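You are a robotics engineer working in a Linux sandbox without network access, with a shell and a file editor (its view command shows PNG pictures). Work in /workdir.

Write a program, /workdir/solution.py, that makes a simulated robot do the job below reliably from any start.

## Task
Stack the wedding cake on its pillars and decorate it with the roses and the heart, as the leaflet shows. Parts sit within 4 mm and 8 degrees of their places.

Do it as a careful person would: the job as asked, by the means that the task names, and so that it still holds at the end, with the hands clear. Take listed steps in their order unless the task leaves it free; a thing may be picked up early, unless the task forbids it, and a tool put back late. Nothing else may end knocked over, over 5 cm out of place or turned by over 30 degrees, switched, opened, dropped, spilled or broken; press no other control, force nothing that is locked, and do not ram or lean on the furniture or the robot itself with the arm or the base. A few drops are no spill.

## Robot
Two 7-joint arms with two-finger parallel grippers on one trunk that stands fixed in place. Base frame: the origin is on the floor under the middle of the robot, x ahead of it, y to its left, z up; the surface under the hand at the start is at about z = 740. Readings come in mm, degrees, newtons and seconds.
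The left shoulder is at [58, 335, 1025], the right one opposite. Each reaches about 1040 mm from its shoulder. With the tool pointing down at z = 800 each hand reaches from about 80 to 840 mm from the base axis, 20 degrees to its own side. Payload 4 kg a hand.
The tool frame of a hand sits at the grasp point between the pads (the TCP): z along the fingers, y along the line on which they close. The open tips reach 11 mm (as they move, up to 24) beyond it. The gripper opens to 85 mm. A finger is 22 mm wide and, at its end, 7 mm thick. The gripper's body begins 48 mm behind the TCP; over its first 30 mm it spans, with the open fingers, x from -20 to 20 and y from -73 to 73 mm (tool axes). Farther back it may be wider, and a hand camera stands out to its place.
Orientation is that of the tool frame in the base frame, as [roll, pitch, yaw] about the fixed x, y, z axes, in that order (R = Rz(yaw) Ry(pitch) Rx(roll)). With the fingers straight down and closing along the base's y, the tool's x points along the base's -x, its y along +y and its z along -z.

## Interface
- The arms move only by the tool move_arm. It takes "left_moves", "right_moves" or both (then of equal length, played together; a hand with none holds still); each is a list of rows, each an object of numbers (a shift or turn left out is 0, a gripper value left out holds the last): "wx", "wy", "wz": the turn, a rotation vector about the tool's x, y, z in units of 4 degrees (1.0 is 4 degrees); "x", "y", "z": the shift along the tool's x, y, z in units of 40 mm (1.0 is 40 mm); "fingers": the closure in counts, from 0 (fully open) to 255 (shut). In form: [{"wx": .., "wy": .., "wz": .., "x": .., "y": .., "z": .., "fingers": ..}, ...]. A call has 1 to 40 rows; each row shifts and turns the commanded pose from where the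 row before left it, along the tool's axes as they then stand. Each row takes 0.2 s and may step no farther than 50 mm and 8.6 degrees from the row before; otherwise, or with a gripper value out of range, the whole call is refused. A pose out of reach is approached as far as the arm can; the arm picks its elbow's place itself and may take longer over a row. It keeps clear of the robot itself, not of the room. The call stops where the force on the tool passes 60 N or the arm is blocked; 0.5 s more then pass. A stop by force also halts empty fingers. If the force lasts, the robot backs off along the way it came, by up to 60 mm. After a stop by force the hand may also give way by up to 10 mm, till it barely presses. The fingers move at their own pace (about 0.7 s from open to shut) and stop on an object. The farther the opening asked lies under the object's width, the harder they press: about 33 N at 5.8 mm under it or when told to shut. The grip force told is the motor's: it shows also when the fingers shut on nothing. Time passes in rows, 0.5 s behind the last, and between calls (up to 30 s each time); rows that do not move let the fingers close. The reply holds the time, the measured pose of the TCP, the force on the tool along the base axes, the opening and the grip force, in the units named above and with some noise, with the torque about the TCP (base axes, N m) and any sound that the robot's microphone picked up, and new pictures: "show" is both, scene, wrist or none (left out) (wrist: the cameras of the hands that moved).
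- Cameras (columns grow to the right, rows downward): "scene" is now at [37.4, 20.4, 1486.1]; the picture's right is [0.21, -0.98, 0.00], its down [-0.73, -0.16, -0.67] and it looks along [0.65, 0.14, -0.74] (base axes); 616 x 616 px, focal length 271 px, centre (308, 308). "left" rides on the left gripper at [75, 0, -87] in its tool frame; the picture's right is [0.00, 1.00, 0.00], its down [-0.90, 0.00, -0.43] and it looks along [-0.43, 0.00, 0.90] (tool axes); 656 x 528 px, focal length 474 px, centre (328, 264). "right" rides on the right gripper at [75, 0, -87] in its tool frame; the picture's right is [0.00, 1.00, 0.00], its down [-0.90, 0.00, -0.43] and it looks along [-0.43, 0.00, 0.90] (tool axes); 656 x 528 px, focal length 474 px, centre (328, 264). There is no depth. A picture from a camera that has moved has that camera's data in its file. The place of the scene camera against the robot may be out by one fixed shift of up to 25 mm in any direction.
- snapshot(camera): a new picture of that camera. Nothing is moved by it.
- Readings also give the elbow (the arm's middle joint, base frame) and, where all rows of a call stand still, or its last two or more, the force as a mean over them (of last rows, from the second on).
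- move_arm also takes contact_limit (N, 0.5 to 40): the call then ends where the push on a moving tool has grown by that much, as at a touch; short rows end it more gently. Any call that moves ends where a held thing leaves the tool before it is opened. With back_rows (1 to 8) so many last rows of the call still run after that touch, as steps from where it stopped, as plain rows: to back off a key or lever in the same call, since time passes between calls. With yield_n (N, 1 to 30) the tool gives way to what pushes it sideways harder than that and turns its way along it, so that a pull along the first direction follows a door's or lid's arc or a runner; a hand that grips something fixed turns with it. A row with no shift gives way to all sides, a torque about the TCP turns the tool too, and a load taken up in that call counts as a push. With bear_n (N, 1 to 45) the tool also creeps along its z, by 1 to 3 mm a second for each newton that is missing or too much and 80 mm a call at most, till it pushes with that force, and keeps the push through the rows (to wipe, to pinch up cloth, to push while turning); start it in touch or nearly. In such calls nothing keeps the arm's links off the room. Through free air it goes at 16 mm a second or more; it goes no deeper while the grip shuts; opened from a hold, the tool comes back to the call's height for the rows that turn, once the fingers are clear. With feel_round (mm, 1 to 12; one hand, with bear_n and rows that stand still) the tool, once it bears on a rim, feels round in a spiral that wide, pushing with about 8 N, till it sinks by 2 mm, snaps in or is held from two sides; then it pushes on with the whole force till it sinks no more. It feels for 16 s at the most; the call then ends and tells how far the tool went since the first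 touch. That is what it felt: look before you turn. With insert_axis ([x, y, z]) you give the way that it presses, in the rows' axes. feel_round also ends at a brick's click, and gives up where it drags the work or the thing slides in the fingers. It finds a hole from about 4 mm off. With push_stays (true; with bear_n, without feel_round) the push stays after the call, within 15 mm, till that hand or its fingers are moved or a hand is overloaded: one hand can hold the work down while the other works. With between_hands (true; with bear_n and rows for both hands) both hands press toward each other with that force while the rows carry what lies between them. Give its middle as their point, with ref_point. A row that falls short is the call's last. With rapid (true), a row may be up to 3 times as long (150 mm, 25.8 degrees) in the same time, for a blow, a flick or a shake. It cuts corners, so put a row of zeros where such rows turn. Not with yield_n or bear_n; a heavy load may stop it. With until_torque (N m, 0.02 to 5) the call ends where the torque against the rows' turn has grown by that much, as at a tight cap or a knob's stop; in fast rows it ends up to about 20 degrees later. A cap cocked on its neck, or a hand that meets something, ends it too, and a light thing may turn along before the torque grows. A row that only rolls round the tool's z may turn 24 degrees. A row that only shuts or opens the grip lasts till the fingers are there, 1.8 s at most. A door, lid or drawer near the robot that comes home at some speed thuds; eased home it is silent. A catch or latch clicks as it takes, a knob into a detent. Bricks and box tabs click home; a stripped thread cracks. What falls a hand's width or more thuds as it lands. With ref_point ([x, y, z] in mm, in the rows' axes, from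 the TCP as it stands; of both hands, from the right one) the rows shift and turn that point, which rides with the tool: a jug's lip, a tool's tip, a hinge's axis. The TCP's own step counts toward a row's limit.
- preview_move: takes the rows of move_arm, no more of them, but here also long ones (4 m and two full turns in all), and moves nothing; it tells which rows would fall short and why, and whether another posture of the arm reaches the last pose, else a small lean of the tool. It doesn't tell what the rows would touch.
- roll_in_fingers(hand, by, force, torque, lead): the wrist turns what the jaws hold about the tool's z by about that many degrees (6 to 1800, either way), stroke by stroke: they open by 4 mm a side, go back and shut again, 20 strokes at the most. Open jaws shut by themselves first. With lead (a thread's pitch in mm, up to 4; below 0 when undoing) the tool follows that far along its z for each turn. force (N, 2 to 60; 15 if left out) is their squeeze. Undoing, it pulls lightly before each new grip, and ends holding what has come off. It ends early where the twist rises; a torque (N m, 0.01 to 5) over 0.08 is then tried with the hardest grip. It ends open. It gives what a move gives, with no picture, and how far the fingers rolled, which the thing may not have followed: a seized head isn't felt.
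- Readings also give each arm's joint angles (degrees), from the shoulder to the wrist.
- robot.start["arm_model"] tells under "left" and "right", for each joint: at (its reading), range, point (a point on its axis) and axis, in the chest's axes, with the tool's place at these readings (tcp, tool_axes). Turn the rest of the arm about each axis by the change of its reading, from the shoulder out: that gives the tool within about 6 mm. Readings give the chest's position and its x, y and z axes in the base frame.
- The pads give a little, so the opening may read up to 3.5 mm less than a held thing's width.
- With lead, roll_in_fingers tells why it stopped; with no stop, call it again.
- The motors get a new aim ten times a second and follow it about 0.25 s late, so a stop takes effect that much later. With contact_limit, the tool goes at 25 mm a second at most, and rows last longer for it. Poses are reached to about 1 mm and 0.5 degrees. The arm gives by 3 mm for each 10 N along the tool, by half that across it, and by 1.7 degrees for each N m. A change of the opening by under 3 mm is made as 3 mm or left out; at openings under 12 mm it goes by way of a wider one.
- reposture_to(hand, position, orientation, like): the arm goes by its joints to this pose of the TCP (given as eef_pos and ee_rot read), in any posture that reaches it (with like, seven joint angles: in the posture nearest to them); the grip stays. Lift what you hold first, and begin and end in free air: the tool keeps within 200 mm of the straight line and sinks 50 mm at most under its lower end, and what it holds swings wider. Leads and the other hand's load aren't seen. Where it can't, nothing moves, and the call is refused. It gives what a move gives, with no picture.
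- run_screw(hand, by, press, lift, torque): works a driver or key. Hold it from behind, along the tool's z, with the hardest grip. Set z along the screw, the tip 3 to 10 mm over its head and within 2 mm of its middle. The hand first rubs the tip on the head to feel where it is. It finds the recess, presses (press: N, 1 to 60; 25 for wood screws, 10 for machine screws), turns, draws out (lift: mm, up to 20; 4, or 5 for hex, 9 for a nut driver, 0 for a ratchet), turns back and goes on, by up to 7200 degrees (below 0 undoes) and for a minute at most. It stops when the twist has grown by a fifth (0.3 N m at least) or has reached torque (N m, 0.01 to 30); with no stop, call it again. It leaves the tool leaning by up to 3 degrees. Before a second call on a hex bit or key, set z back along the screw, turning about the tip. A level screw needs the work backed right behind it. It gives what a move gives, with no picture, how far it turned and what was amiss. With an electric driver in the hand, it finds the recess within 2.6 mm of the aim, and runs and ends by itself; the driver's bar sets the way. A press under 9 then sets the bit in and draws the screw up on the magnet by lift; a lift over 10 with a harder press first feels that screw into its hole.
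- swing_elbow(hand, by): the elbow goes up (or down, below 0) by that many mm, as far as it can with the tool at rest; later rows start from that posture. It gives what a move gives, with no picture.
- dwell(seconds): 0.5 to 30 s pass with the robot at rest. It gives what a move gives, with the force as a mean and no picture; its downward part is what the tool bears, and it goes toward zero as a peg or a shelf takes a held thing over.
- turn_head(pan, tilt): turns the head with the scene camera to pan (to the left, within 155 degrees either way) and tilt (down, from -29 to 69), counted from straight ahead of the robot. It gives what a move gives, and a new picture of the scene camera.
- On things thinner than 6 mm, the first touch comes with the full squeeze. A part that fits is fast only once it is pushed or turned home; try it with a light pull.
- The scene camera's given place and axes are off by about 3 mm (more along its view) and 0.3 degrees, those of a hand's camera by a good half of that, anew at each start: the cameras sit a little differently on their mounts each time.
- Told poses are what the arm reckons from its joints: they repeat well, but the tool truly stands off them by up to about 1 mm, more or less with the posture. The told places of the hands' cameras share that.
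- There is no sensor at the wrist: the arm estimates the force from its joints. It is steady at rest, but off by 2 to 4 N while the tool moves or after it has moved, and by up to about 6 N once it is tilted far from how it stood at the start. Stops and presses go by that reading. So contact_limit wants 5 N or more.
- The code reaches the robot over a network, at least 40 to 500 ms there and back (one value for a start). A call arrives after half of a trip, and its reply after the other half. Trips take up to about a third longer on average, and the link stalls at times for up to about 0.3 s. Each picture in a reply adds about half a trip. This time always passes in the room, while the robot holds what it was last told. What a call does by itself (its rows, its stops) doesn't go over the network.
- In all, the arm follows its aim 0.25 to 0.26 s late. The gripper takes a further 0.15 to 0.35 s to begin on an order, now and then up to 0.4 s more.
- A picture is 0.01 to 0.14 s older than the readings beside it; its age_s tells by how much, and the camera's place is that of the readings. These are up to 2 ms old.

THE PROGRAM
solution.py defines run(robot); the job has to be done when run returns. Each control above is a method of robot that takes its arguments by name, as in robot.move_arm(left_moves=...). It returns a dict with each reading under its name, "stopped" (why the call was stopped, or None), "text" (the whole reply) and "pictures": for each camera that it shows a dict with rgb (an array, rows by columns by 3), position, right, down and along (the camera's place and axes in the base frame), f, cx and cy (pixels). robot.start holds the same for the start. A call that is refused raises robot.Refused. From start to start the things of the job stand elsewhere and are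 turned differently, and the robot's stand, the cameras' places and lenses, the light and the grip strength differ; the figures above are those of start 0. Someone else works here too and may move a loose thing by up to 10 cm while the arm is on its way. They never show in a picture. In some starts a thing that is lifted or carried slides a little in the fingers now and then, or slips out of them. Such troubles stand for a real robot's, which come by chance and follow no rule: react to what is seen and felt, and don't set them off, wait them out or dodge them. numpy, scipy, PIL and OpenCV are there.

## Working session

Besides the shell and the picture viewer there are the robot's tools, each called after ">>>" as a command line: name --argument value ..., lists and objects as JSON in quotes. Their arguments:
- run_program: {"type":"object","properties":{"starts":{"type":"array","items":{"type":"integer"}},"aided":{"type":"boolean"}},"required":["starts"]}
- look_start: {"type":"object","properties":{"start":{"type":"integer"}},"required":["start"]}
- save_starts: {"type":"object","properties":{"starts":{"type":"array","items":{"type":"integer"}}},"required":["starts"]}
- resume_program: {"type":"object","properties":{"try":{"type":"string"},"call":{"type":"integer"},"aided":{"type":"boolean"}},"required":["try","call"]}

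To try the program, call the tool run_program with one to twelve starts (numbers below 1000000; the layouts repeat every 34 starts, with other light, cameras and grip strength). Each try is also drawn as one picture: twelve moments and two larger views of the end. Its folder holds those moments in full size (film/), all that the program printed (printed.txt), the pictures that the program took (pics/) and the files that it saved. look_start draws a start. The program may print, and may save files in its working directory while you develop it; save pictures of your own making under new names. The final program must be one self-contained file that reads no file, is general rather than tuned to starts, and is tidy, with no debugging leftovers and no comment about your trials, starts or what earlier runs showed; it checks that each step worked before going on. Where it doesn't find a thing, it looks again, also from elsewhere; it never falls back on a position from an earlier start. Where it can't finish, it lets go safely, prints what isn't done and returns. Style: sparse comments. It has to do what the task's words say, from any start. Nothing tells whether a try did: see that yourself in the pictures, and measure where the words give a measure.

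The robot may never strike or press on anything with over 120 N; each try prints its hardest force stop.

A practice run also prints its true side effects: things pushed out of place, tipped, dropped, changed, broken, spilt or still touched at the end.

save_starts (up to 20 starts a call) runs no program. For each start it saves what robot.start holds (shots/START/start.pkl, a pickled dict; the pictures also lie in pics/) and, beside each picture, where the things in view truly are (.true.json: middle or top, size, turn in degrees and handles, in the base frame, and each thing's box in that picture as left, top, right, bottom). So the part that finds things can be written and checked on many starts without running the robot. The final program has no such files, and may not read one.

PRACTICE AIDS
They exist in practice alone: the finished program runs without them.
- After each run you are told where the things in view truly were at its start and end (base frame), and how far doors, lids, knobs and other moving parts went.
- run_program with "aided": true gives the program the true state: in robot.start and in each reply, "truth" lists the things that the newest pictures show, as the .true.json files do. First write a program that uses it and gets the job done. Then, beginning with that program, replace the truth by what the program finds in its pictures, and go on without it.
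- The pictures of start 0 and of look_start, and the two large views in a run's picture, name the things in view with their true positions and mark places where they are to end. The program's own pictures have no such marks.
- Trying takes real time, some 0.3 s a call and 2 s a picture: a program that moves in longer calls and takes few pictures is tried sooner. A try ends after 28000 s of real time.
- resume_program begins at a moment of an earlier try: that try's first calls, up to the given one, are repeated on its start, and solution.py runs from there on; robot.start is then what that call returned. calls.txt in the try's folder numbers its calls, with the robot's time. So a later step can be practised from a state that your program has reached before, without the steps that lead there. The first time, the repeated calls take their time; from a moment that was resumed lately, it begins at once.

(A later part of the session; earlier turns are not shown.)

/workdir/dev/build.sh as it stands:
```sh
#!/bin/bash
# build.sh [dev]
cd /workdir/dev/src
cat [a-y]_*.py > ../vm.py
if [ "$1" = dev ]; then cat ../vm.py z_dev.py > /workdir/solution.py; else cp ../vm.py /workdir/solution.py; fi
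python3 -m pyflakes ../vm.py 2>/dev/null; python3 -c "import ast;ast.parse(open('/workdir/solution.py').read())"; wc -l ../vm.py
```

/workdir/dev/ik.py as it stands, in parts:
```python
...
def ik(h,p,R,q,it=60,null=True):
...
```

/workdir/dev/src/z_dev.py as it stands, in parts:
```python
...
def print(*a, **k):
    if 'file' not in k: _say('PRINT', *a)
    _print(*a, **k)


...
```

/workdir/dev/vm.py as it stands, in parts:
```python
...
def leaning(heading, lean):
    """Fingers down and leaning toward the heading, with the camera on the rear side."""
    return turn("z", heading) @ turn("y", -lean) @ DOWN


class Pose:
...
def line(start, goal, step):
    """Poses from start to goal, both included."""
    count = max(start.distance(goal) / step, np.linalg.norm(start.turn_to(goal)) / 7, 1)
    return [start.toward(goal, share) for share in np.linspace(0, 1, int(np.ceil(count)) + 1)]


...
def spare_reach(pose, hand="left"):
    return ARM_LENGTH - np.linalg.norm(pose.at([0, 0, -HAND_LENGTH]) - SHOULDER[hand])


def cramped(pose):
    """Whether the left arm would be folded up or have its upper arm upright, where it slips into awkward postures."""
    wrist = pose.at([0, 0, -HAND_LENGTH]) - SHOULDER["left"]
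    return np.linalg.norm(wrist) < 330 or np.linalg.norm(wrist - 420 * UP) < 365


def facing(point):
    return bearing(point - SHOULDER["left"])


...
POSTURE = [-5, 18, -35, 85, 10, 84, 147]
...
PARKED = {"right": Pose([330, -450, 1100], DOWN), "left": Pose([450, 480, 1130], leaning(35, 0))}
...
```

```bash
cd /workdir/dev; cat lying.py; echo ------; cat fall.py; echo -----; cat drop.py; echo -----; cat e5.py; echo ----; cat t17.py; echo ----; cat rec.py; cat summ.py; cat ed.py
```

```text
from fall import *
import time
def pil(spike,stem,shaft,collar,top):
    return flanks((1.3,-spike),(stem,4.5-spike),(stem,-spike/2),(stem,-5))+flanks((collar,0.3),(collar,3.3))+flanks((shaft,8),(shaft,top/2),(shaft,top-8))+flanks((collar,top-2.7),(collar,top+.2))
SP=flanks((1,-24),(2.3,-20),(2.3,-12),(2.3,-4))
HID={LONG_PILLAR:pil(32,4.6,7.3,10,65),SHORT_PILLAR:pil(24,3.7,6,8.2,45),
     ROSE:SP+flanks((8.5,3),(12,7.5),(13.3,13),(13,19)),
     LARGE_ROSE:SP+flanks((11,3.5),(15.5,8.5),(17.3,15),(17,22)),
     HEART:SP+flanks((3,18),(12,27),(19,35),(20.7,42),(17,49),(10,51))}
LEVEL={LONG_PILLAR:31,SHORT_PILLAR:18,ROSE:13,LARGE_ROSE:15,HEART:38}
LIFT={LONG_PILLAR:10,SHORT_PILLAR:8.3,ROSE:13,LARGE_ROSE:17,HEART:4}
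ST={k:np.array(HID[k])-LEVEL[k]*UP for k in HID}
def strokes(kind): return ST[kind]
def channel(v,kind): return v.yellow if kind is HEART else v.light+4*v.red.clip(0.05,0.4) if kind in ROSES else v.light
def slopes(ch,blur):
    s=cv2.GaussianBlur(ch,(0,0),blur); return np.dstack([cv2.Sobel(s,-1,1,0),cv2.Sobel(s,-1,0,1)])*blur/3
K0=0.05
def edge_fit(view, slopes, points):
    along = np.gradient(view.project(points), axis=2)
    along /= np.linalg.norm(along, axis=3, keepdims=True)
    change = view.sample(slopes, points.reshape(len(points), -1, 3)).reshape(*points.shape[:3], 2)
    inward=(change[...,1]*along[...,0]-change[...,0]*along[...,1]).reshape(len(points),-1,2,4)*[[SG],[-SG]]
    e=(inward-TG*np.abs((change*along).sum(3)).reshape(inward.shape))/(np.linalg.norm(change,axis=3).reshape(inward.shape)+K0)
    e=e.mean(3)
    return (e.min(2)+e.mean(2)).mean(1)/2
SG=1;TG=0;BL=1.6
def lying_axes(trials,sight):
    z=Rotation.from_euler('yz',trials[:,[4,3]],degrees=True).apply(UP)
    y=np.cross(z,sight); y/=np.linalg.norm(y,axis=1,keepdims=True)
    return np.stack([np.cross(y,z),y,z],1)
def lying_points(view,kind,trials):
    return trials[:,None,None,:3]+strokes(kind)@lying_axes(trials,-UP if kind is HEART else trials[:,:3]-view.eye.p)[:,None]
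def resting(view,pixels,columns,lift):
    for level in np.unique(columns[columns[:,2]>25,3])[::-1]:
        points=view.on_plane(pixels,level+lift); mid=points.mean(0)[None]
        if clearance(mid-(lift+1)*UP,columns)<0:
            return points if clearance(mid,columns)>0 and not(level>TABLE and (level-TABLE)<20) else None
def seeds(view,kind,columns):
    if kind in ROSES or kind is HEART:
        mask=view.yellow>0.5 if kind is HEART else view.red>0.24
        for blob in blobs(mask,150,9000):
            p=resting(view,blob.mean(0),columns,LIFT[kind])
            if p is not None: yield p[0],grid([-4,-2,0,2,4],[-2,0,2],[0],np.arange(0,360,5),[90,70] if kind in ROSES else [90])
    else:
        g=np.uint8(np.clip((view.light-cv2.medianBlur(np.uint8(view.light*40),31)/40)*300+128,0,255))
        for ends in cv2.createLineSegmentDetector().detect(g)[0].reshape(-1,2,2):
            r=resting(view,ends,columns,LIFT[kind])
            if r is None or view.light[int(ends[:,1].mean()),int(ends[:,0].mean())]<np.log(45): continue
            a,b=r
            if 0.25<np.linalg.norm(a-b)/kind.height<1:
                yield (a+b)/2,grid(np.arange(-18,19,3),np.arange(-7.5,8,1.5),[0],[bearing(a-b),bearing(b-a)],[90])
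def find(view,kind,columns):
    soft=slopes(channel(view,kind),BL); out=[]
    for p,T in seeds(view,kind,columns):
        if not(300<p[0]<860 and -260<p[1]<600): continue
        T=T.astype(float); T[:,:3]=p+Rotation.from_euler('z',T[:,3:4],degrees=True).apply(T[:,:3])
        s=edge_fit(view,soft,lying_points(view,kind,T)); out.append((s.max(),T[s.argmax()]))
    out.sort(key=lambda o:-o[0]); keep=[]
    for s,t in out:
        if all(np.linalg.norm(t[:3]-u[:3])>20 for _,u in keep): keep.append((s,t))
    return keep
def cols(c): return np.array([x for s in c['stands'] for x in s.columns()]+[(0,0,5000,TABLE)])
def draw(im,v,kind,t,col):
    for s in v.project(lying_points(v,kind,t[None]))[0]: cv2.polylines(im,[np.int32(s*16)],False,col,1,cv2.LINE_AA,4)
if __name__=='__main__':
  C=cases(); I=[]
  for i,c in enumerate(C):
    o=[]
    for e in c['E']:
        t0=time.time(); v=View(pic(e),e['mount'],c['cast']); K=find(v,c['kind'],cols(c))
        ok=lambda t: any(np.linalg.norm(t[:2]-u['centre'][:2])<22 for u in c['truth'])
        o.append('%-30s'%' '.join('%.2f%s'%(s,'*' if ok(t) else '') for s,t in K[:5]))
    print(i,'%-13s'%c['kind'].name,*o,len(c['truth']))
------
from rec import *
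KINDS={k.name:k for k in (LARGE_ROSE,ROSE,LONG_PILLAR,SHORT_PILLAR,HEART)}
TN={'large rose':'large sugar rose','rose':'sugar rose','long pillar':'long pillar','short pillar':'short pillar','heart':'heart topper'}
def cases():
    out=[]
    for run in sorted(glob.glob('/workdir/runs/029_start*')):
        P=pictures(run); cast=colour_cast(startpic(run)); E=[e for e in P if e['extra']]; used=[]
        k=0
        while k<len(E):
            g=[e for e in E[k:k+2] if np.all(e['extra']['spot']==E[k]['extra']['spot'])]; k+=len(g)
            kind=KINDS[g[0]['tag'][7:]]
            T=[t for e in g for t in e['truth'] or [] if t['name']==TN[kind.name] and t['tilt']>8]
            T=[t for i,t in enumerate(T) if t['centre'] not in [u['centre'] for u in T[:i]]]
            stands=make_stands()
            for s,(p,R,f) in zip(stands,g[0]['extra']['stands']):
                s.place=Pose(p,R)
                for x,b in zip(s.sites,f): x.filled=b
            out.append(dict(run=run[-11:],kind=kind,E=g,cast=cast,truth=T,stands=stands,spot=g[0]['extra']['spot']))
    return out
if __name__=='__main__':
    C=cases(); I=[]
    for i,c in enumerate(C):
        print(i,c['run'],c['kind'].name,len(c['E']),c['spot'][:2].round(),[(t['centre'],t['tilt'],t['yaw']) for t in c['truth']])
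        for t in c['truth'][-1:]:
            for e in c['E'][:1]:
                v=View(pic(e),e['mount'],c['cast']); p=v.project(np.array(t['centre']))
                im=cv2.resize(cv2.getRectSubPix(cv2.imread(e['file']),(200,200),tuple(map(float,p))),(260,260)); cv2.putText(im,str(i),(3,18),0,.6,(0,255,0),2); I.append(im)
    sheet(I,6)
-----


# practice only: let go of a carried part at a random moment
_R = np.random.default_rng()
_DROP = dict(p=0.3, left=None, most=99, kinds=None, span=(6, 48))
_getattr = _Proxy.__getattr__


def _dropping(s, name):
    call = _getattr(s, name)
    if name != 'move_arm': return call
    def move(**kw):
        job, rows_ = _D['job'], kw.get('left_moves')
        if _DROP['left'] is None or not rows_ or not (job.hold and job.hold.home) or 'fingers' in rows_[0]: return call(**kw)
        if _DROP['left'] >= len(rows_) - 3 or 'contact_limit' in kw:
            _DROP['left'] = max(0, _DROP['left'] - len(rows_) + 2)
            if 'contact_limit' in kw: _DROP['left'] = None
            return call(**kw)
        k, kind = _DROP['left'], job.hold.home.kind
        _DROP['left'] = None; _DROP['most'] -= 1
        rows_ = [dict(r) for r in rows_[:k + 3]]
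        rows_[k]['fingers'] = closure(kind.width + 6)
        call(**dict(kw, left_moves=rows_))
        r = call(left_moves=[dict(fingers=closure(kind.width - 6))])
        _say('DROPPED', kind.name, np.array(r['left_eef_pos']), r['left_grip_width'], r.get('heard'))
        return dict(r, stopped='the held thing left the tool')
    return move


_Proxy.__getattr__ = _dropping


def _arm_drop(job, kind):
    _DROP['left'] = int(_R.integers(*_DROP['span'])) if _R.random() < _DROP['p'] and _DROP['most'] > 0 and (not _DROP['kinds'] or kind.name in _DROP['kinds']) else None


_wrap(Job, 'take', before=_arm_drop)
-----


def _exp(robot):
    global SMALL_WIDTH
    job = Job(robot); arms = job.arms
    arms.state = robot.dwell(seconds=0.5)
    job.small.place = upright([713.5, 400.3, 740], -9)
    job.bottom.place = upright([661, 169, 740], 3)
    job.middle.place = upright([661, 168.5, 887], 3); job.middle.level = 887
    job.rack.place = upright([589, -59, 740], -7) @ Pose([26, -50, 0])
    for s in job.bottom.sites + job.middle.sites: s.filled = True
    for s in job.rack.sites: s.filled = s.kind is HEART
    job.calibrate()
    seat = job.middle.seat
    # first off by some mm, to see the tier set right again
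    job.middle.seat = lambda: seat() @ Pose([4, 3, 0])
    job.bring_small()
    job.middle.seat = seat
    job.small.place, job.small.level = seat(), seat().p[2]
    job.persist(job.stack, job.small, job.middle, job.bring_small)
    # weak grip, to see a slide corrected
    SMALL_WIDTH = 51
    with suppress(Trouble):
        job.take_small(*job.small_hold(seat()))
        arms.wait(3)
        for k in range(3): arms.shift(8 * UP, 8)
        job.bring_small()
    SMALL_WIDTH = 47
    job.small.place = seat()
    for _, step in job.steps()[6:]: step()
    job.leave()
_run = _exp
----
import lying,sys
from lying import *
C=[c for c in cases() if 'pillar' in c['kind'].name]
D=[]
allT={}
for c in cases():
    for t in c['truth']: allT.setdefault(c['run'],[]).append(np.array(t['centre']))
for c in C:
    for e in c['E']:
        v=View(pic(e),e['mount'],c['cast']); Ts=[]
        for p,T in seeds(v,c['kind'],cols(c)):
            if not(300<p[0]<860 and -260<p[1]<600): continue
            T=T.astype(float); T[:,:3]=p+Rotation.from_euler('z',T[:,3:4],degrees=True).apply(T[:,:3]); Ts.append(T)
        T=np.vstack(Ts); u=c['truth'][-1]; px=v.project(np.array(u['centre']))
        vis=40<px[0]<616 and 40<px[1]<480 and v.light[int(px[1]),int(px[0])]>np.log(60)
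        d=np.linalg.norm(T[:,:2]-u['centre'][:2],axis=1); 
        good=(d<16)&(np.abs(wrap(T[:,3]-u['yaw']-90,180))<8)
        far=np.min([np.linalg.norm(T[:,:2]-w[:2],axis=1) for w in allT[c['run']]],0)>45
        D.append((c,v.light,v,T,good,far,vis))
print(len(D),np.mean([len(d[3]) for d in D]),[int(d[4].sum()>0) for d in D if d[6]])
for sc,bl,k0,tg in eval(sys.argv[1]):
    lying.TG,lying.K0=tg,k0; G=[];F=[]
    for k in (LONG_PILLAR,SHORT_PILLAR): lying.ST[k]=np.array(HID[k])*[1,sc,1]-LEVEL[k]*UP
    for c,l,v,T,good,far,vis in D:
        sl=slopes(l,bl); s=np.concatenate([lying.edge_fit(v,sl,lying_points(v,c['kind'],t)) for t in np.array_split(T,len(T)//3000+1)])
        if vis: G.append(s[good].max(initial=0))
        F.append(s[far].max(initial=0))
    G=np.sort(G);F=np.sort(F)
    print(sc,bl,k0,tg,'true q',np.quantile(G,[.1,.25,.5,.75]),'false q',np.quantile(F,[.5,.75,.9,1]),'auc %.2f'%(G[:,None]>F).mean(),flush=True)
if len(sys.argv)>2:
    R=[]
    for (c,l,v,T,good,far,vis),e in zip(D,[e for c in C for e in c['E']]):
        sl=slopes(l,bl); s=np.concatenate([lying.edge_fit(v,sl,lying_points(v,c['kind'],t)) for t in np.array_split(T,len(T)//3000+1)])
        R.append((c,e,v,s[good].max(initial=0) if vis else 9,s[far].max(initial=0),T[far][s[far].argmax()],T[good][s[good].argmax()] if good.any() else None))
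    I=[]
    def crop(c,e,v,t,p,s):
        im=cv2.imread(e['file'])
        if t is not None: draw(im,v,c['kind'],t,(0,255,0))
        im=cv2.resize(cv2.getRectSubPix(im,(200,200),tuple(map(float,v.project(p)))),(260,260)); cv2.putText(im,'%.2f'%s,(3,18),0,.6,(0,255,255),2); I.append(im)
    for c,e,v,g,f,tf,tg in sorted(R,key=lambda r:r[3])[:12]: crop(c,e,v,tg,np.array(c['truth'][-1]['centre']),g)
    for c,e,v,g,f,tf,tg in sorted(R,key=lambda r:-r[4])[:12]: crop(c,e,v,tf,tf[:3],f)
    sheet(I,6)
----
from vm import *
import pickle,glob,json,os
np.set_printoptions(precision=2,suppress=True,linewidth=170)
def pictures(run):
    L=pickle.load(open(run+'/log.pkl','rb')); fs=sorted(glob.glob(run+'/pics/*_left.png'),key=lambda f:int(os.path.basename(f).split('_')[0]))
    E=[e for e in L if 'left' in e['cam']]
    fs=fs[len(fs)-len(E):]; st=None; k=0; out=[]
    for e in L:
        if 'left_eef_pos' in e['reply']: st=e['reply']
        if 'left' in e['cam']:
            out.append(dict(n=e['n'],tag=e['tag'],cam=e['cam']['left'],file=fs[k],state=st,truth=e['reply'].get('truth'),mount=Pose(*e['mount']),extra=e.get('extra'))); k+=1
    return out
def pic(e): return dict(e['cam'],rgb=cv2.imread(e['file'])[:,:,::-1].copy())
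def startpic(run):
    s=run.rstrip('/').split('start')[-1]; f=f'/workdir/shots/{s}/start.pkl'
    return pickle.load(open(f,'rb'))['pictures']['left'] if os.path.exists(f) else pickle.load(open(run+'/start.pkl','rb'))
def sheet(I,cols,name='/tmp/m.png'):
    I=list(I)
    while len(I)%cols: I.append(I[0]*0)
    cv2.imwrite(name,np.vstack([np.hstack(I[i:i+cols]) for i in range(0,len(I),cols)]))
import sys,re,glob,pickle,numpy as np
for d in sys.argv[1:]:
    print('#',d); tag=''; first=None; last={}
    for l in open(d+'/dev.txt'):
        l=l.rstrip(); c=l.split()[0][1:]
        if '==' in l:
            tag=l.split('==')[1].strip()
            if 'take' in tag or 'carry' in tag or 'bring_small' in tag: first=None
        elif ' upd ' in l:
            m=re.match(r'.*upd (\w+)( tier)? (\w*) +\[(.*?)\] (\S+)',l)
            if m:
                p=np.array(m[4].split(),float); n=m[1]
                if n in last and np.linalg.norm(p-last[n])>5 and p[2]<745 and 'push' not in tag: print('  MOVED',c,tag,n,last[n],p)
                last[n]=p
                e=re.search(r'err \[(.*?)\]',l)
                if e and np.abs(np.array(e[1].split(),float)).max()>3.2 and int(c[1:])>20: print('  ERR',tag,'|',l[:110])
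                if 'tilt' in l: print('  ',l[:120])
        elif ']    hand ' in l:
            m=re.match(r'.*hand (.*?) \[(.*?)\] tilt (\d+)',l); p=np.array(m[2].split(),float)
            if first is None or first[0]!=m[1]: first=(m[1],p)
            if 'tier' in m[1]:
                if int(m[3])>1 and (first[0],m[3])!=last.get('t'): print('  TILT',l[:110])
                last['t']=(first[0],m[3])
            elif np.linalg.norm(p-first[1])>1.9 or int(m[3])>2: print('  SLIDE',tag,first[1],'|',l[:110])
        else: print('  ',tag,'|',l[:150].replace('the force on the tool changed by as much as was asked; the commanded pose now li','touch'))
class F:
    def __init__(s,n): s.p='/workdir/dev/src/'+n+'.py'; s.s=open(s.p).read()
    def __call__(s,a,b):
        assert s.s.count(a)==1,(s.s.count(a),a); s.s=s.s.replace(a,b); open(s.p,'w').write(s.s)
    def between(s,a,b,new):
        assert s.s.count(a)==1,(s.s.count(a),a); i=s.s.index(a); j=s.s.index(b,i+1) if b else len(s.s); s.s=s.s[:i]+new+s.s[j:]; open(s.p,'w').write(s.s)
A,B,C,D,Z=(F(n) for n in('a_model','b_vision','c_moving','d_job','z_dev'))
```

```bash
cd /workdir; ls runs | tail -50; cat dev/mock.py; nproc; free -g
```

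```text
021_start34
021_start35
021_start36
021_start37
021_start38
022_start12
022_start13
022_start18
022_start36
023_start12
023_start18
023_start36
024_start12
024_start18
024_start39
024_start40
025_start12
025_start13
025_start18
025_start39
025_start41
025_start42
026_start0
027_start0
027_start102
027_start34
027_start68
028_start43
028_start44
028_start45
028_start46
028_start47
028_start48
028_start49
028_start50
029_start1
029_start11
029_start16
029_start19
029_start4
029_start8
030_start51
030_start52
030_start53
030_start69
031_start53
032_start53
033_start53
034_start53
035_start53
import sys,json,glob,pickle,time
sys.path.insert(0,'/workdir/dev')
import numpy as np
import ik as IK
import vm
from vm import *
np.set_printoptions(precision=0,suppress=True,linewidth=200)
def layout(s):
    T={}
    for f in glob.glob(f'/workdir/shots/{s}/pics/*.true.json'):
        for t in json.load(open(f))['things']: T[t['name']]=t
    P=lambda n: upright([*T[n]['centre'][:2],740],T[n]['yaw']+90)
    r=P('large sugar rose')@Pose([26,-50,0])
    return {'bottom tier':P('bottom cake tier'),'middle tier':P('middle cake tier'),'small tier':P('small cake tier'),'rack':r}
class Refused(Exception): pass
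class Mock:
    Refused=Refused
    def __init__(s,start,useik):
        s.start=pickle.load(open(f'/workdir/shots/{start}/start.pkl','rb')); s.st={k:v for k,v in s.start.items() if k!='pictures'}
        s.P={h:Pose(s.st[h+'_eef_pos'],turn('xyz',s.st[h+'_ee_rot'])) for h in('left','right')}
        s.q={h:np.array(s.st[h+'_joint angles']) for h in s.P}; s.n=0; s.rows=0; s.useik=useik; s.tag=''; s.worst={}
    def rep(s):
        s.n+=1
        for h,p in s.P.items():
            s.st[h+'_eef_pos']=p.p; s.st[h+'_ee_rot']=Rotation.from_matrix(p.R).as_euler('xyz',degrees=True)
        return dict(s.st,stopped=None)
    def move_arm(s,**kw):
        for h in s.P:
            for r in kw.get(h+'_moves',[]):
                s.rows+=1
                d=np.array([r.get(k,0) for k in'xyz'])*40; w=np.array([r.get('w'+k,0) for k in 'xyz'])*4
                assert np.linalg.norm(d)<=50 and np.linalg.norm(w)<=8.6,(d,w)
                s.P[h]=s.P[h]@Pose(d,Rotation.from_rotvec(w,degrees=True).as_matrix())
                if 'fingers' in r:
                    w=OPEN-r['fingers']/255*OPEN; s.st[h+'_grip_width']=w+(6 if len(r)==1 and min(abs(k.width-6-w) for k in (ROSE,LARGE_ROSE,HEART,LONG_PILLAR,SHORT_PILLAR))<0.3 else 0); s.st[h+'_gripper_force']=20
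            if s.useik and kw.get(h+'_moves'):
                s.q[h],e,m,_=IK.ik(h,s.P[h].p,s.P[h].R,s.q[h],40)
                if e>2 or m<1: s.worst[s.tag,h]=min(s.worst.get((s.tag,h),99),round(m-e,1)); s.worst.setdefault("q",s.q[h].round())
        return s.rep()
    def dwell(s,**k): return s.rep()
    def preview_move(s,**k): s.n+=1; return {}
    def reposture_to(s,hand,position,orientation,like):
        s.P[hand]=Pose(position,turn('xyz',orientation))
        if s.useik: s.q[hand]=IK.ik(hand,s.P[hand].p,s.P[hand].R,like,40)[0]
        return s.rep()
vm.in_place=vm.has_ribbon=vm.standing=lambda *a:True
vm.hole_shows=vm.ribbon_shift=lambda *a:0
vm.fit_hold=lambda v,k,t:t
vm.View=lambda *a:None
class J(Job):
    def look(s): s.pics+=1; return None
    def update(s,stand,views,slack=.5):
        if stand.place is None: stand.place=s.L[stand.name]
        return [1]*6
    def calibrate(s): pass
    def small_hangs_straight(s): return True
    def persist(s,step,*a): return step(*a)
    def push_middle(s):
        a=s.middle.place.p; super().push_middle(); s.notes.append(f'push {a[:2]}->{s.middle.place.p[:2]}')
    def carry_middle(s,goal,across):
        s.notes.append(f'carry b{across} sw{wrap(goal.yaw-s.middle.place.yaw):.0f} z{goal.p[2]:.0f}'); super().carry_middle(goal,across)
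    def withdraw(s):
        super().withdraw()
        for h in PARKED:
            if s.arms.pose(h).distance(PARKED[h])>1: s.notes.append('NOT PARKED '+h)
def displace(L,rng):
    R={'bottom tier':112,'middle tier':72,'small tier':41,'rack':150}
    n=rng.choice(['middle tier','small tier'])
    while True:
        p=L[n].p+ahead(rng.uniform(0,360))*rng.uniform(40,100)
        if all(np.linalg.norm(p-L[o].p)>R[o]+R[n]+18 for o in L if o!=n) and p[0]+R[n]<820 and p[1]+R[n]<610: break
    L[n]=upright(p,L[n].yaw+rng.uniform(-10,10)); return f'{n[:3]}{p[:2]}'
if __name__=='__main__':
  useik='ik' in sys.argv; seeds=[int(a[1:]) for a in sys.argv[1:] if a[0]=='m']
  for st,seed in product([int(a) for a in sys.argv[1:] if a.isdigit()] or range(20),seeds or [None]):
    t0=time.process_time(); m=Mock(st,useik); j=J(m); j.L=layout(st); j.pics=0; j.notes=[]; steps=j.steps()
    if seed is not None:
        j.notes.append(displace(j.L,np.random.default_rng(seed*100+st))); steps=[steps[0],steps[4],steps[6]]
        for x in j.bottom.sites+j.rack.sites[:1]+j.rack.sites[2:6]+j.rack.sites[10:]: x.filled=not x.filled
    try:
        for name,step in steps: m.tag=name; step()
        j.leave(); res='ok'
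    except Trouble as e:
        import traceback; res=f'FAIL {name}: {e} '+' '.join(f'{f.name}:{f.lineno}' for f in traceback.extract_tb(e.__traceback__)[2:])
    print(st,res,'calls',m.n,'rows',m.rows,'pics',j.pics,'cpu %.0f'%(time.process_time()-t0),'|','; '.join(j.notes),m.worst or '',flush=True)
2
               total        used        free      shared  buff/cache   available
Mem:               3           0           3           0           0           3
Swap:              0           0           0
```

```bash
cd /workdir/dev; cat ik.py; cat joints.py; ./build.sh; python3 - <<'E'
import pickle
s=pickle.load(open('/workdir/shots/0/start.pkl','rb'))
for j in s['arm_model']['left']['joints'] if 'joints' in s['arm_model']['left'] else s['arm_model']['left']: print(j)
E
python3 fall.py
```

```text
import sys; sys.path.insert(0,'/workdir/dev')
from geo import *
S=pickle.load(open('/workdir/shots/0/start.pkl','rb')); M=S['arm_model']; CH=np.array(S['chest position'])
def rot(a,d):
    t=np.radians(d); K=np.array([[0,-a[2],a[1]],[a[2],0,-a[0]],[-a[1],a[0],0]]); return np.eye(3)+np.sin(t)*K+(1-np.cos(t))*K@K
def fk(h,q):
    m=M[h]; R=np.eye(3); t=np.zeros(3); P=[];A=[]
    for k in range(7):
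        a=np.array(m['axis'][k]); a/=np.linalg.norm(a); p=np.array(m['point'][k])
        P.append(R@p+t); A.append(R@a)
        r=rot(a,q[k]-m['at'][k]); t=R@(p-r@p)+t; R=R@r
    return R@m['tcp']+t+CH, R@np.array(m['tool_axes']).T, np.array(P)+CH, np.array(A)
def ik(h,p,R,q,it=60,null=True):
    lim=np.array(M[h]['range']); q=np.array(q,float)
    for i in range(it):
        t,Q,P,A=fk(h,q)
        e=np.r_[(p-t)/300,Rot.from_matrix(R@Q.T).as_rotvec()]
        J=np.r_[np.cross(A,t-P).T/300,A.T]
        Ji=J.T@np.linalg.inv(J@J.T+1e-4*np.eye(6))
        dq=np.degrees(Ji@e)
        if null and i<it-6:
            g=np.exp(-(lim[:,1]-q)/12)*-1+np.exp(-(q-lim[:,0])/12)
            g=g/(np.abs(g).max()+0.02)*3
            dq+=(np.eye(7)-Ji@J)@g
        q+=dq/max(1,np.abs(dq).max()/12)
    t,Q,P,A=fk(h,q)
    return q,np.linalg.norm(p-t),min((lim[:,1]-q)[[0,1,2,3,4,5,6]].min(),(q-lim[:,0]).min()),P[3]
import pickle,sys,numpy as np
np.set_printoptions(precision=0,suppress=True,linewidth=200)
LIM=np.array([[-175,175],[-126,126],[-175,175],[2,145],[-175,175],[-117,117],[-175,175]])
for run in sys.argv[1:]:
    L=pickle.load(open(run+'/log.pkl','rb')); out={}
    for e in L:
        r=e['reply']
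        if 'left_eef_pos' not in r: continue
        for h in('left','right'):
            q=np.array(r[h+'_joint angles']); m=np.minimum(q-LIM[:,0],LIM[:,1]-q)
            t=' '.join(e['tag'].split(' ')[:2]).strip()
            if q[1]<6: k=(h[0],'q2',t); out[k]=min(out.get(k,(99,)),(round(q[1]),e['n'],round(q[0])))
            if m.min()<3: k=(h[0],'lim%d'%(m.argmin()+1),t); out[k]=min(out.get(k,(99,)),(round(m.min()),e['n']))
    print(run[-11:],'; '.join(f"{' '.join(k)} {v}" for k,v in out.items()))
1248 ../vm.py
at
range
point
axis
slides
tcp
tool_axes
0 /029_start1 rose 2 [610. 195.] [([600.0, 204.0, 845.0], 144, 98.0)]
1 /029_start1 rose 2 [520. 142.] [([505.0, 71.0, 749.0], 69, -158.0), ([600.0, 204.0, 845.0], 144, 98.0)]
2 /029_start1 long pillar 2 [523. 186.] [([527.0, 205.0, 758.0], 101, 170.0)]
3 /029_start1 short pillar 2 [654. 160.] [([678.0, 160.0, 831.0], 90, -101.0)]
4 /029_start1 short pillar 2 [584. 169.] [([815.0, 104.0, 749.0], 90, 166.0), ([613.0, 169.0, 829.0], 87, -82.0)]
5 /029_start1 heart 2 [552.  84.] []
6 029_start11 rose 2 [496.  72.] [([530.0, 14.0, 753.0], 88, -149.0)]
7 029_start11 rose 2 [454. 146.] [([530.0, 14.0, 753.0], 88, -149.0), ([394.0, 237.0, 753.0], 88, -148.0)]
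8 029_start11 long pillar 2 [575. -87.] [([633.0, -116.0, 792.0], 90, 82.0)]
9 029_start11 long pillar 2 [637. -66.] [([633.0, -116.0, 792.0], 90, 82.0), ([927.0, -167.0, 750.0], 90, 55.0)]
10 029_start11 short pillar 2 [579.  67.] [([733.0, 99.0, 749.0], 90, -37.0)]
11 029_start11 short pillar 2 [545. 211.] [([733.0, 99.0, 749.0], 90, -37.0), ([575.0, 212.0, 831.0], 90, -67.0)]
12 029_start11 heart 2 [638. 157.] []
13 029_start16 rose 2 [564. 200.] [([534.0, 197.0, 835.0], 88, 148.0)]
14 029_start16 rose 2 [476. 182.] [([535.0, 198.0, 835.0], 88, 148.0), ([485.0, 256.0, 754.0], 92, -88.0)]
15 029_start16 short pillar 2 [450.  25.] [([510.0, 0.0, 791.0], 90, -120.0)]
16 029_start16 short pillar 2 [453. 233.] [([510.0, 0.0, 791.0], 90, -120.0), ([467.0, 219.0, 753.0], 99, -99.0)]
17 029_start16 heart 2 [550. 233.] []
18 029_start19 large rose 2 [654. 172.] [([671.0, 173.0, 838.0], 31, -70.0)]
19 029_start19 long pillar 2 [594. 212.] [([495.0, 335.0, 750.0], 90, -51.0)]
20 029_start19 long pillar 2 [571. 125.] [([495.0, 335.0, 750.0], 90, -51.0), ([591.0, 30.0, 750.0], 90, -134.0)]
21 029_start19 short pillar 2 [681. 208.] [([698.0, 208.0, 831.0], 90, -88.0)]
22 029_start19 short pillar 2 [680. 209.] [([692.0, 195.0, 831.0], 90, 91.0), ([750.0, 265.0, 749.0], 90, 29.0)]
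23 029_start19 heart 2 [692. 137.] []
24 /029_start4 rose 2 [724. 204.] []
25 /029_start4 long pillar 2 [530. 121.] [([688.0, 16.0, 750.0], 90, -104.0)]
26 /029_start4 short pillar 2 [609. 231.] [([608.0, 303.0, 748.0], 90, -62.0)]
27 /029_start4 short pillar 2 [614. 160.] [([608.0, 303.0, 748.0], 90, -62.0), ([636.0, 165.0, 831.0], 90, 97.0)]
28 /029_start4 heart 2 [511.  89.] []
29 /029_start8 rose 2 [578. 106.] [([705.0, -75.0, 749.0], 69, -151.0)]
30 /029_start8 long pillar 2 [538. -80.] [([582.0, -211.0, 750.0], 90, 85.0)]
31 /029_start8 short pillar 2 [536. 142.] [([497.0, 78.0, 748.0], 90, 80.0)]
32 /029_start8 short pillar 2 [610. 208.] [([497.0, 78.0, 748.0], 90, 80.0), ([645.0, 185.0, 831.0], 90, 47.0)]
33 /029_start8 heart 2 [ 444. -128.] []
```

View /tmp/m.png

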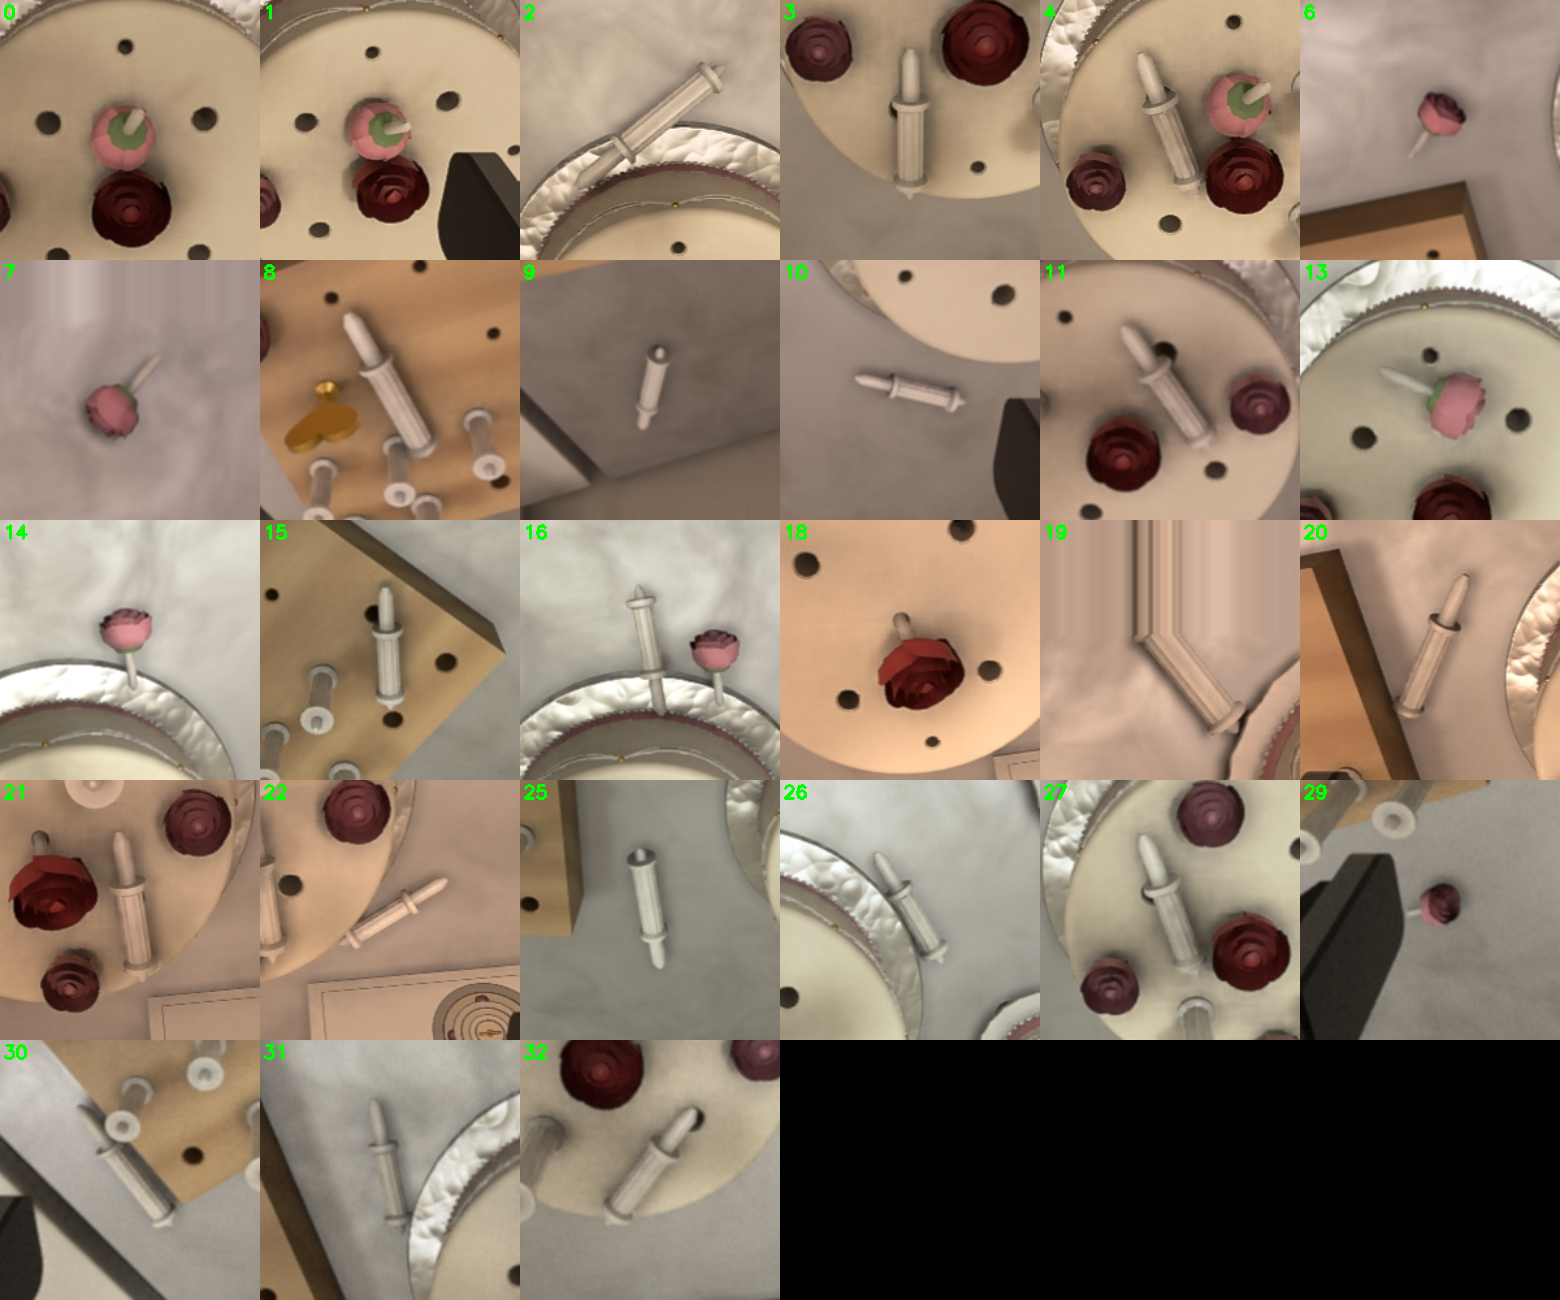

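```bash
cd /workdir/dev; cat > t18.py <<'E'
import ik as IK
from vm import *
np.set_printoptions(precision=0,suppress=True,linewidth=200)
def track(goal,a,lean):
    # follow from the parked pose like travel would
    q=np.array(POSTURE,float); p0=PARKED['left']
    q=IK.ik('left',p0.p,p0.R,q,40)[0]
    for aa in np.linspace(20,a,int(abs(a-20)/15)+2): q=IK.ik('left',p0.p,leaning(facing(p0.p)+aa,0),q,14)[0]
    s=Pose(p0.p,leaning(facing(p0.p)+a,0)); m=99
    for P in line(s,goal,60): q,e,mm,el=IK.ik('left',P.p,P.R,q,14); m=min(m,mm-e)
    return m,q
for lean in(-55,-45):
  for x,y in((380,0),(380,200),(380,400),(450,100),(550,100),(550,400),(680,200)):
    p=np.array([x,y,755.]); o=[]
    for a in range(10,330,30):
        g=Pose(p,leaning(facing(p)+a,lean)); m,q=track(g,a,lean)
        o.append('%4.0f%s'%(m,'r' if spare_reach(g)<10 else 'c' if cramped(g) else ' '))
    print(lean,(x,y),*o,flush=True)
print(list(range(10,330,30)))
E
time python3 t18.py
```

```text
-55 (380, 0)   -7r   12    25    26    17   -14c   -9c   -4c    9    22    21 
-55 (380, 200)   16    25    25    26     7c  -50c  -27c  -31c   -6    21    26 
-55 (380, 400)   17    25    25    26   -35c  -56c  -48c  -40c   -0    26    26 
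-55 (450, 100)   -5r   13    25    26    19    -0c   -8c   -7c   13    26    22 
-55 (550, 100)  -75r  -36r   25    26    26    13     6c    3    26    26   -10r
-55 (550, 400)  -36r    2r   25    26    26     8c    2c  -11    26    26    14 
-55 (680, 200) -156r -107r  -36r   26    26    26    22     8    26    17r  -86r
-45 (380, 0)    9    24    25    26    19     3c   -3c    5    17    26    23 
-45 (380, 200)   17    25    25    25     6c  -13c  -20c  -22c   -2    23    26 
-45 (380, 400)   17    25    25    24     4c  -16c  -25c  -33c    3    26    26 
-45 (450, 100)   10    25    25    26    20     4c   -2c   -1c   20    26    26 
-45 (550, 100)  -35r    3r   25    26    26    18    13    10    26    26    16r
-45 (550, 400)    0r   18    25    26    26    12c    7c   -5    26    26    26 
-45 (680, 200) -115r  -81r  -22r   26    26    26    26    26    26    26r  -50r
[10, 40, 70, 100, 130, 160, 190, 220, 250, 280, 310]
real	0m14.978s
user	0m15.055s
sys	0m0.042s
```

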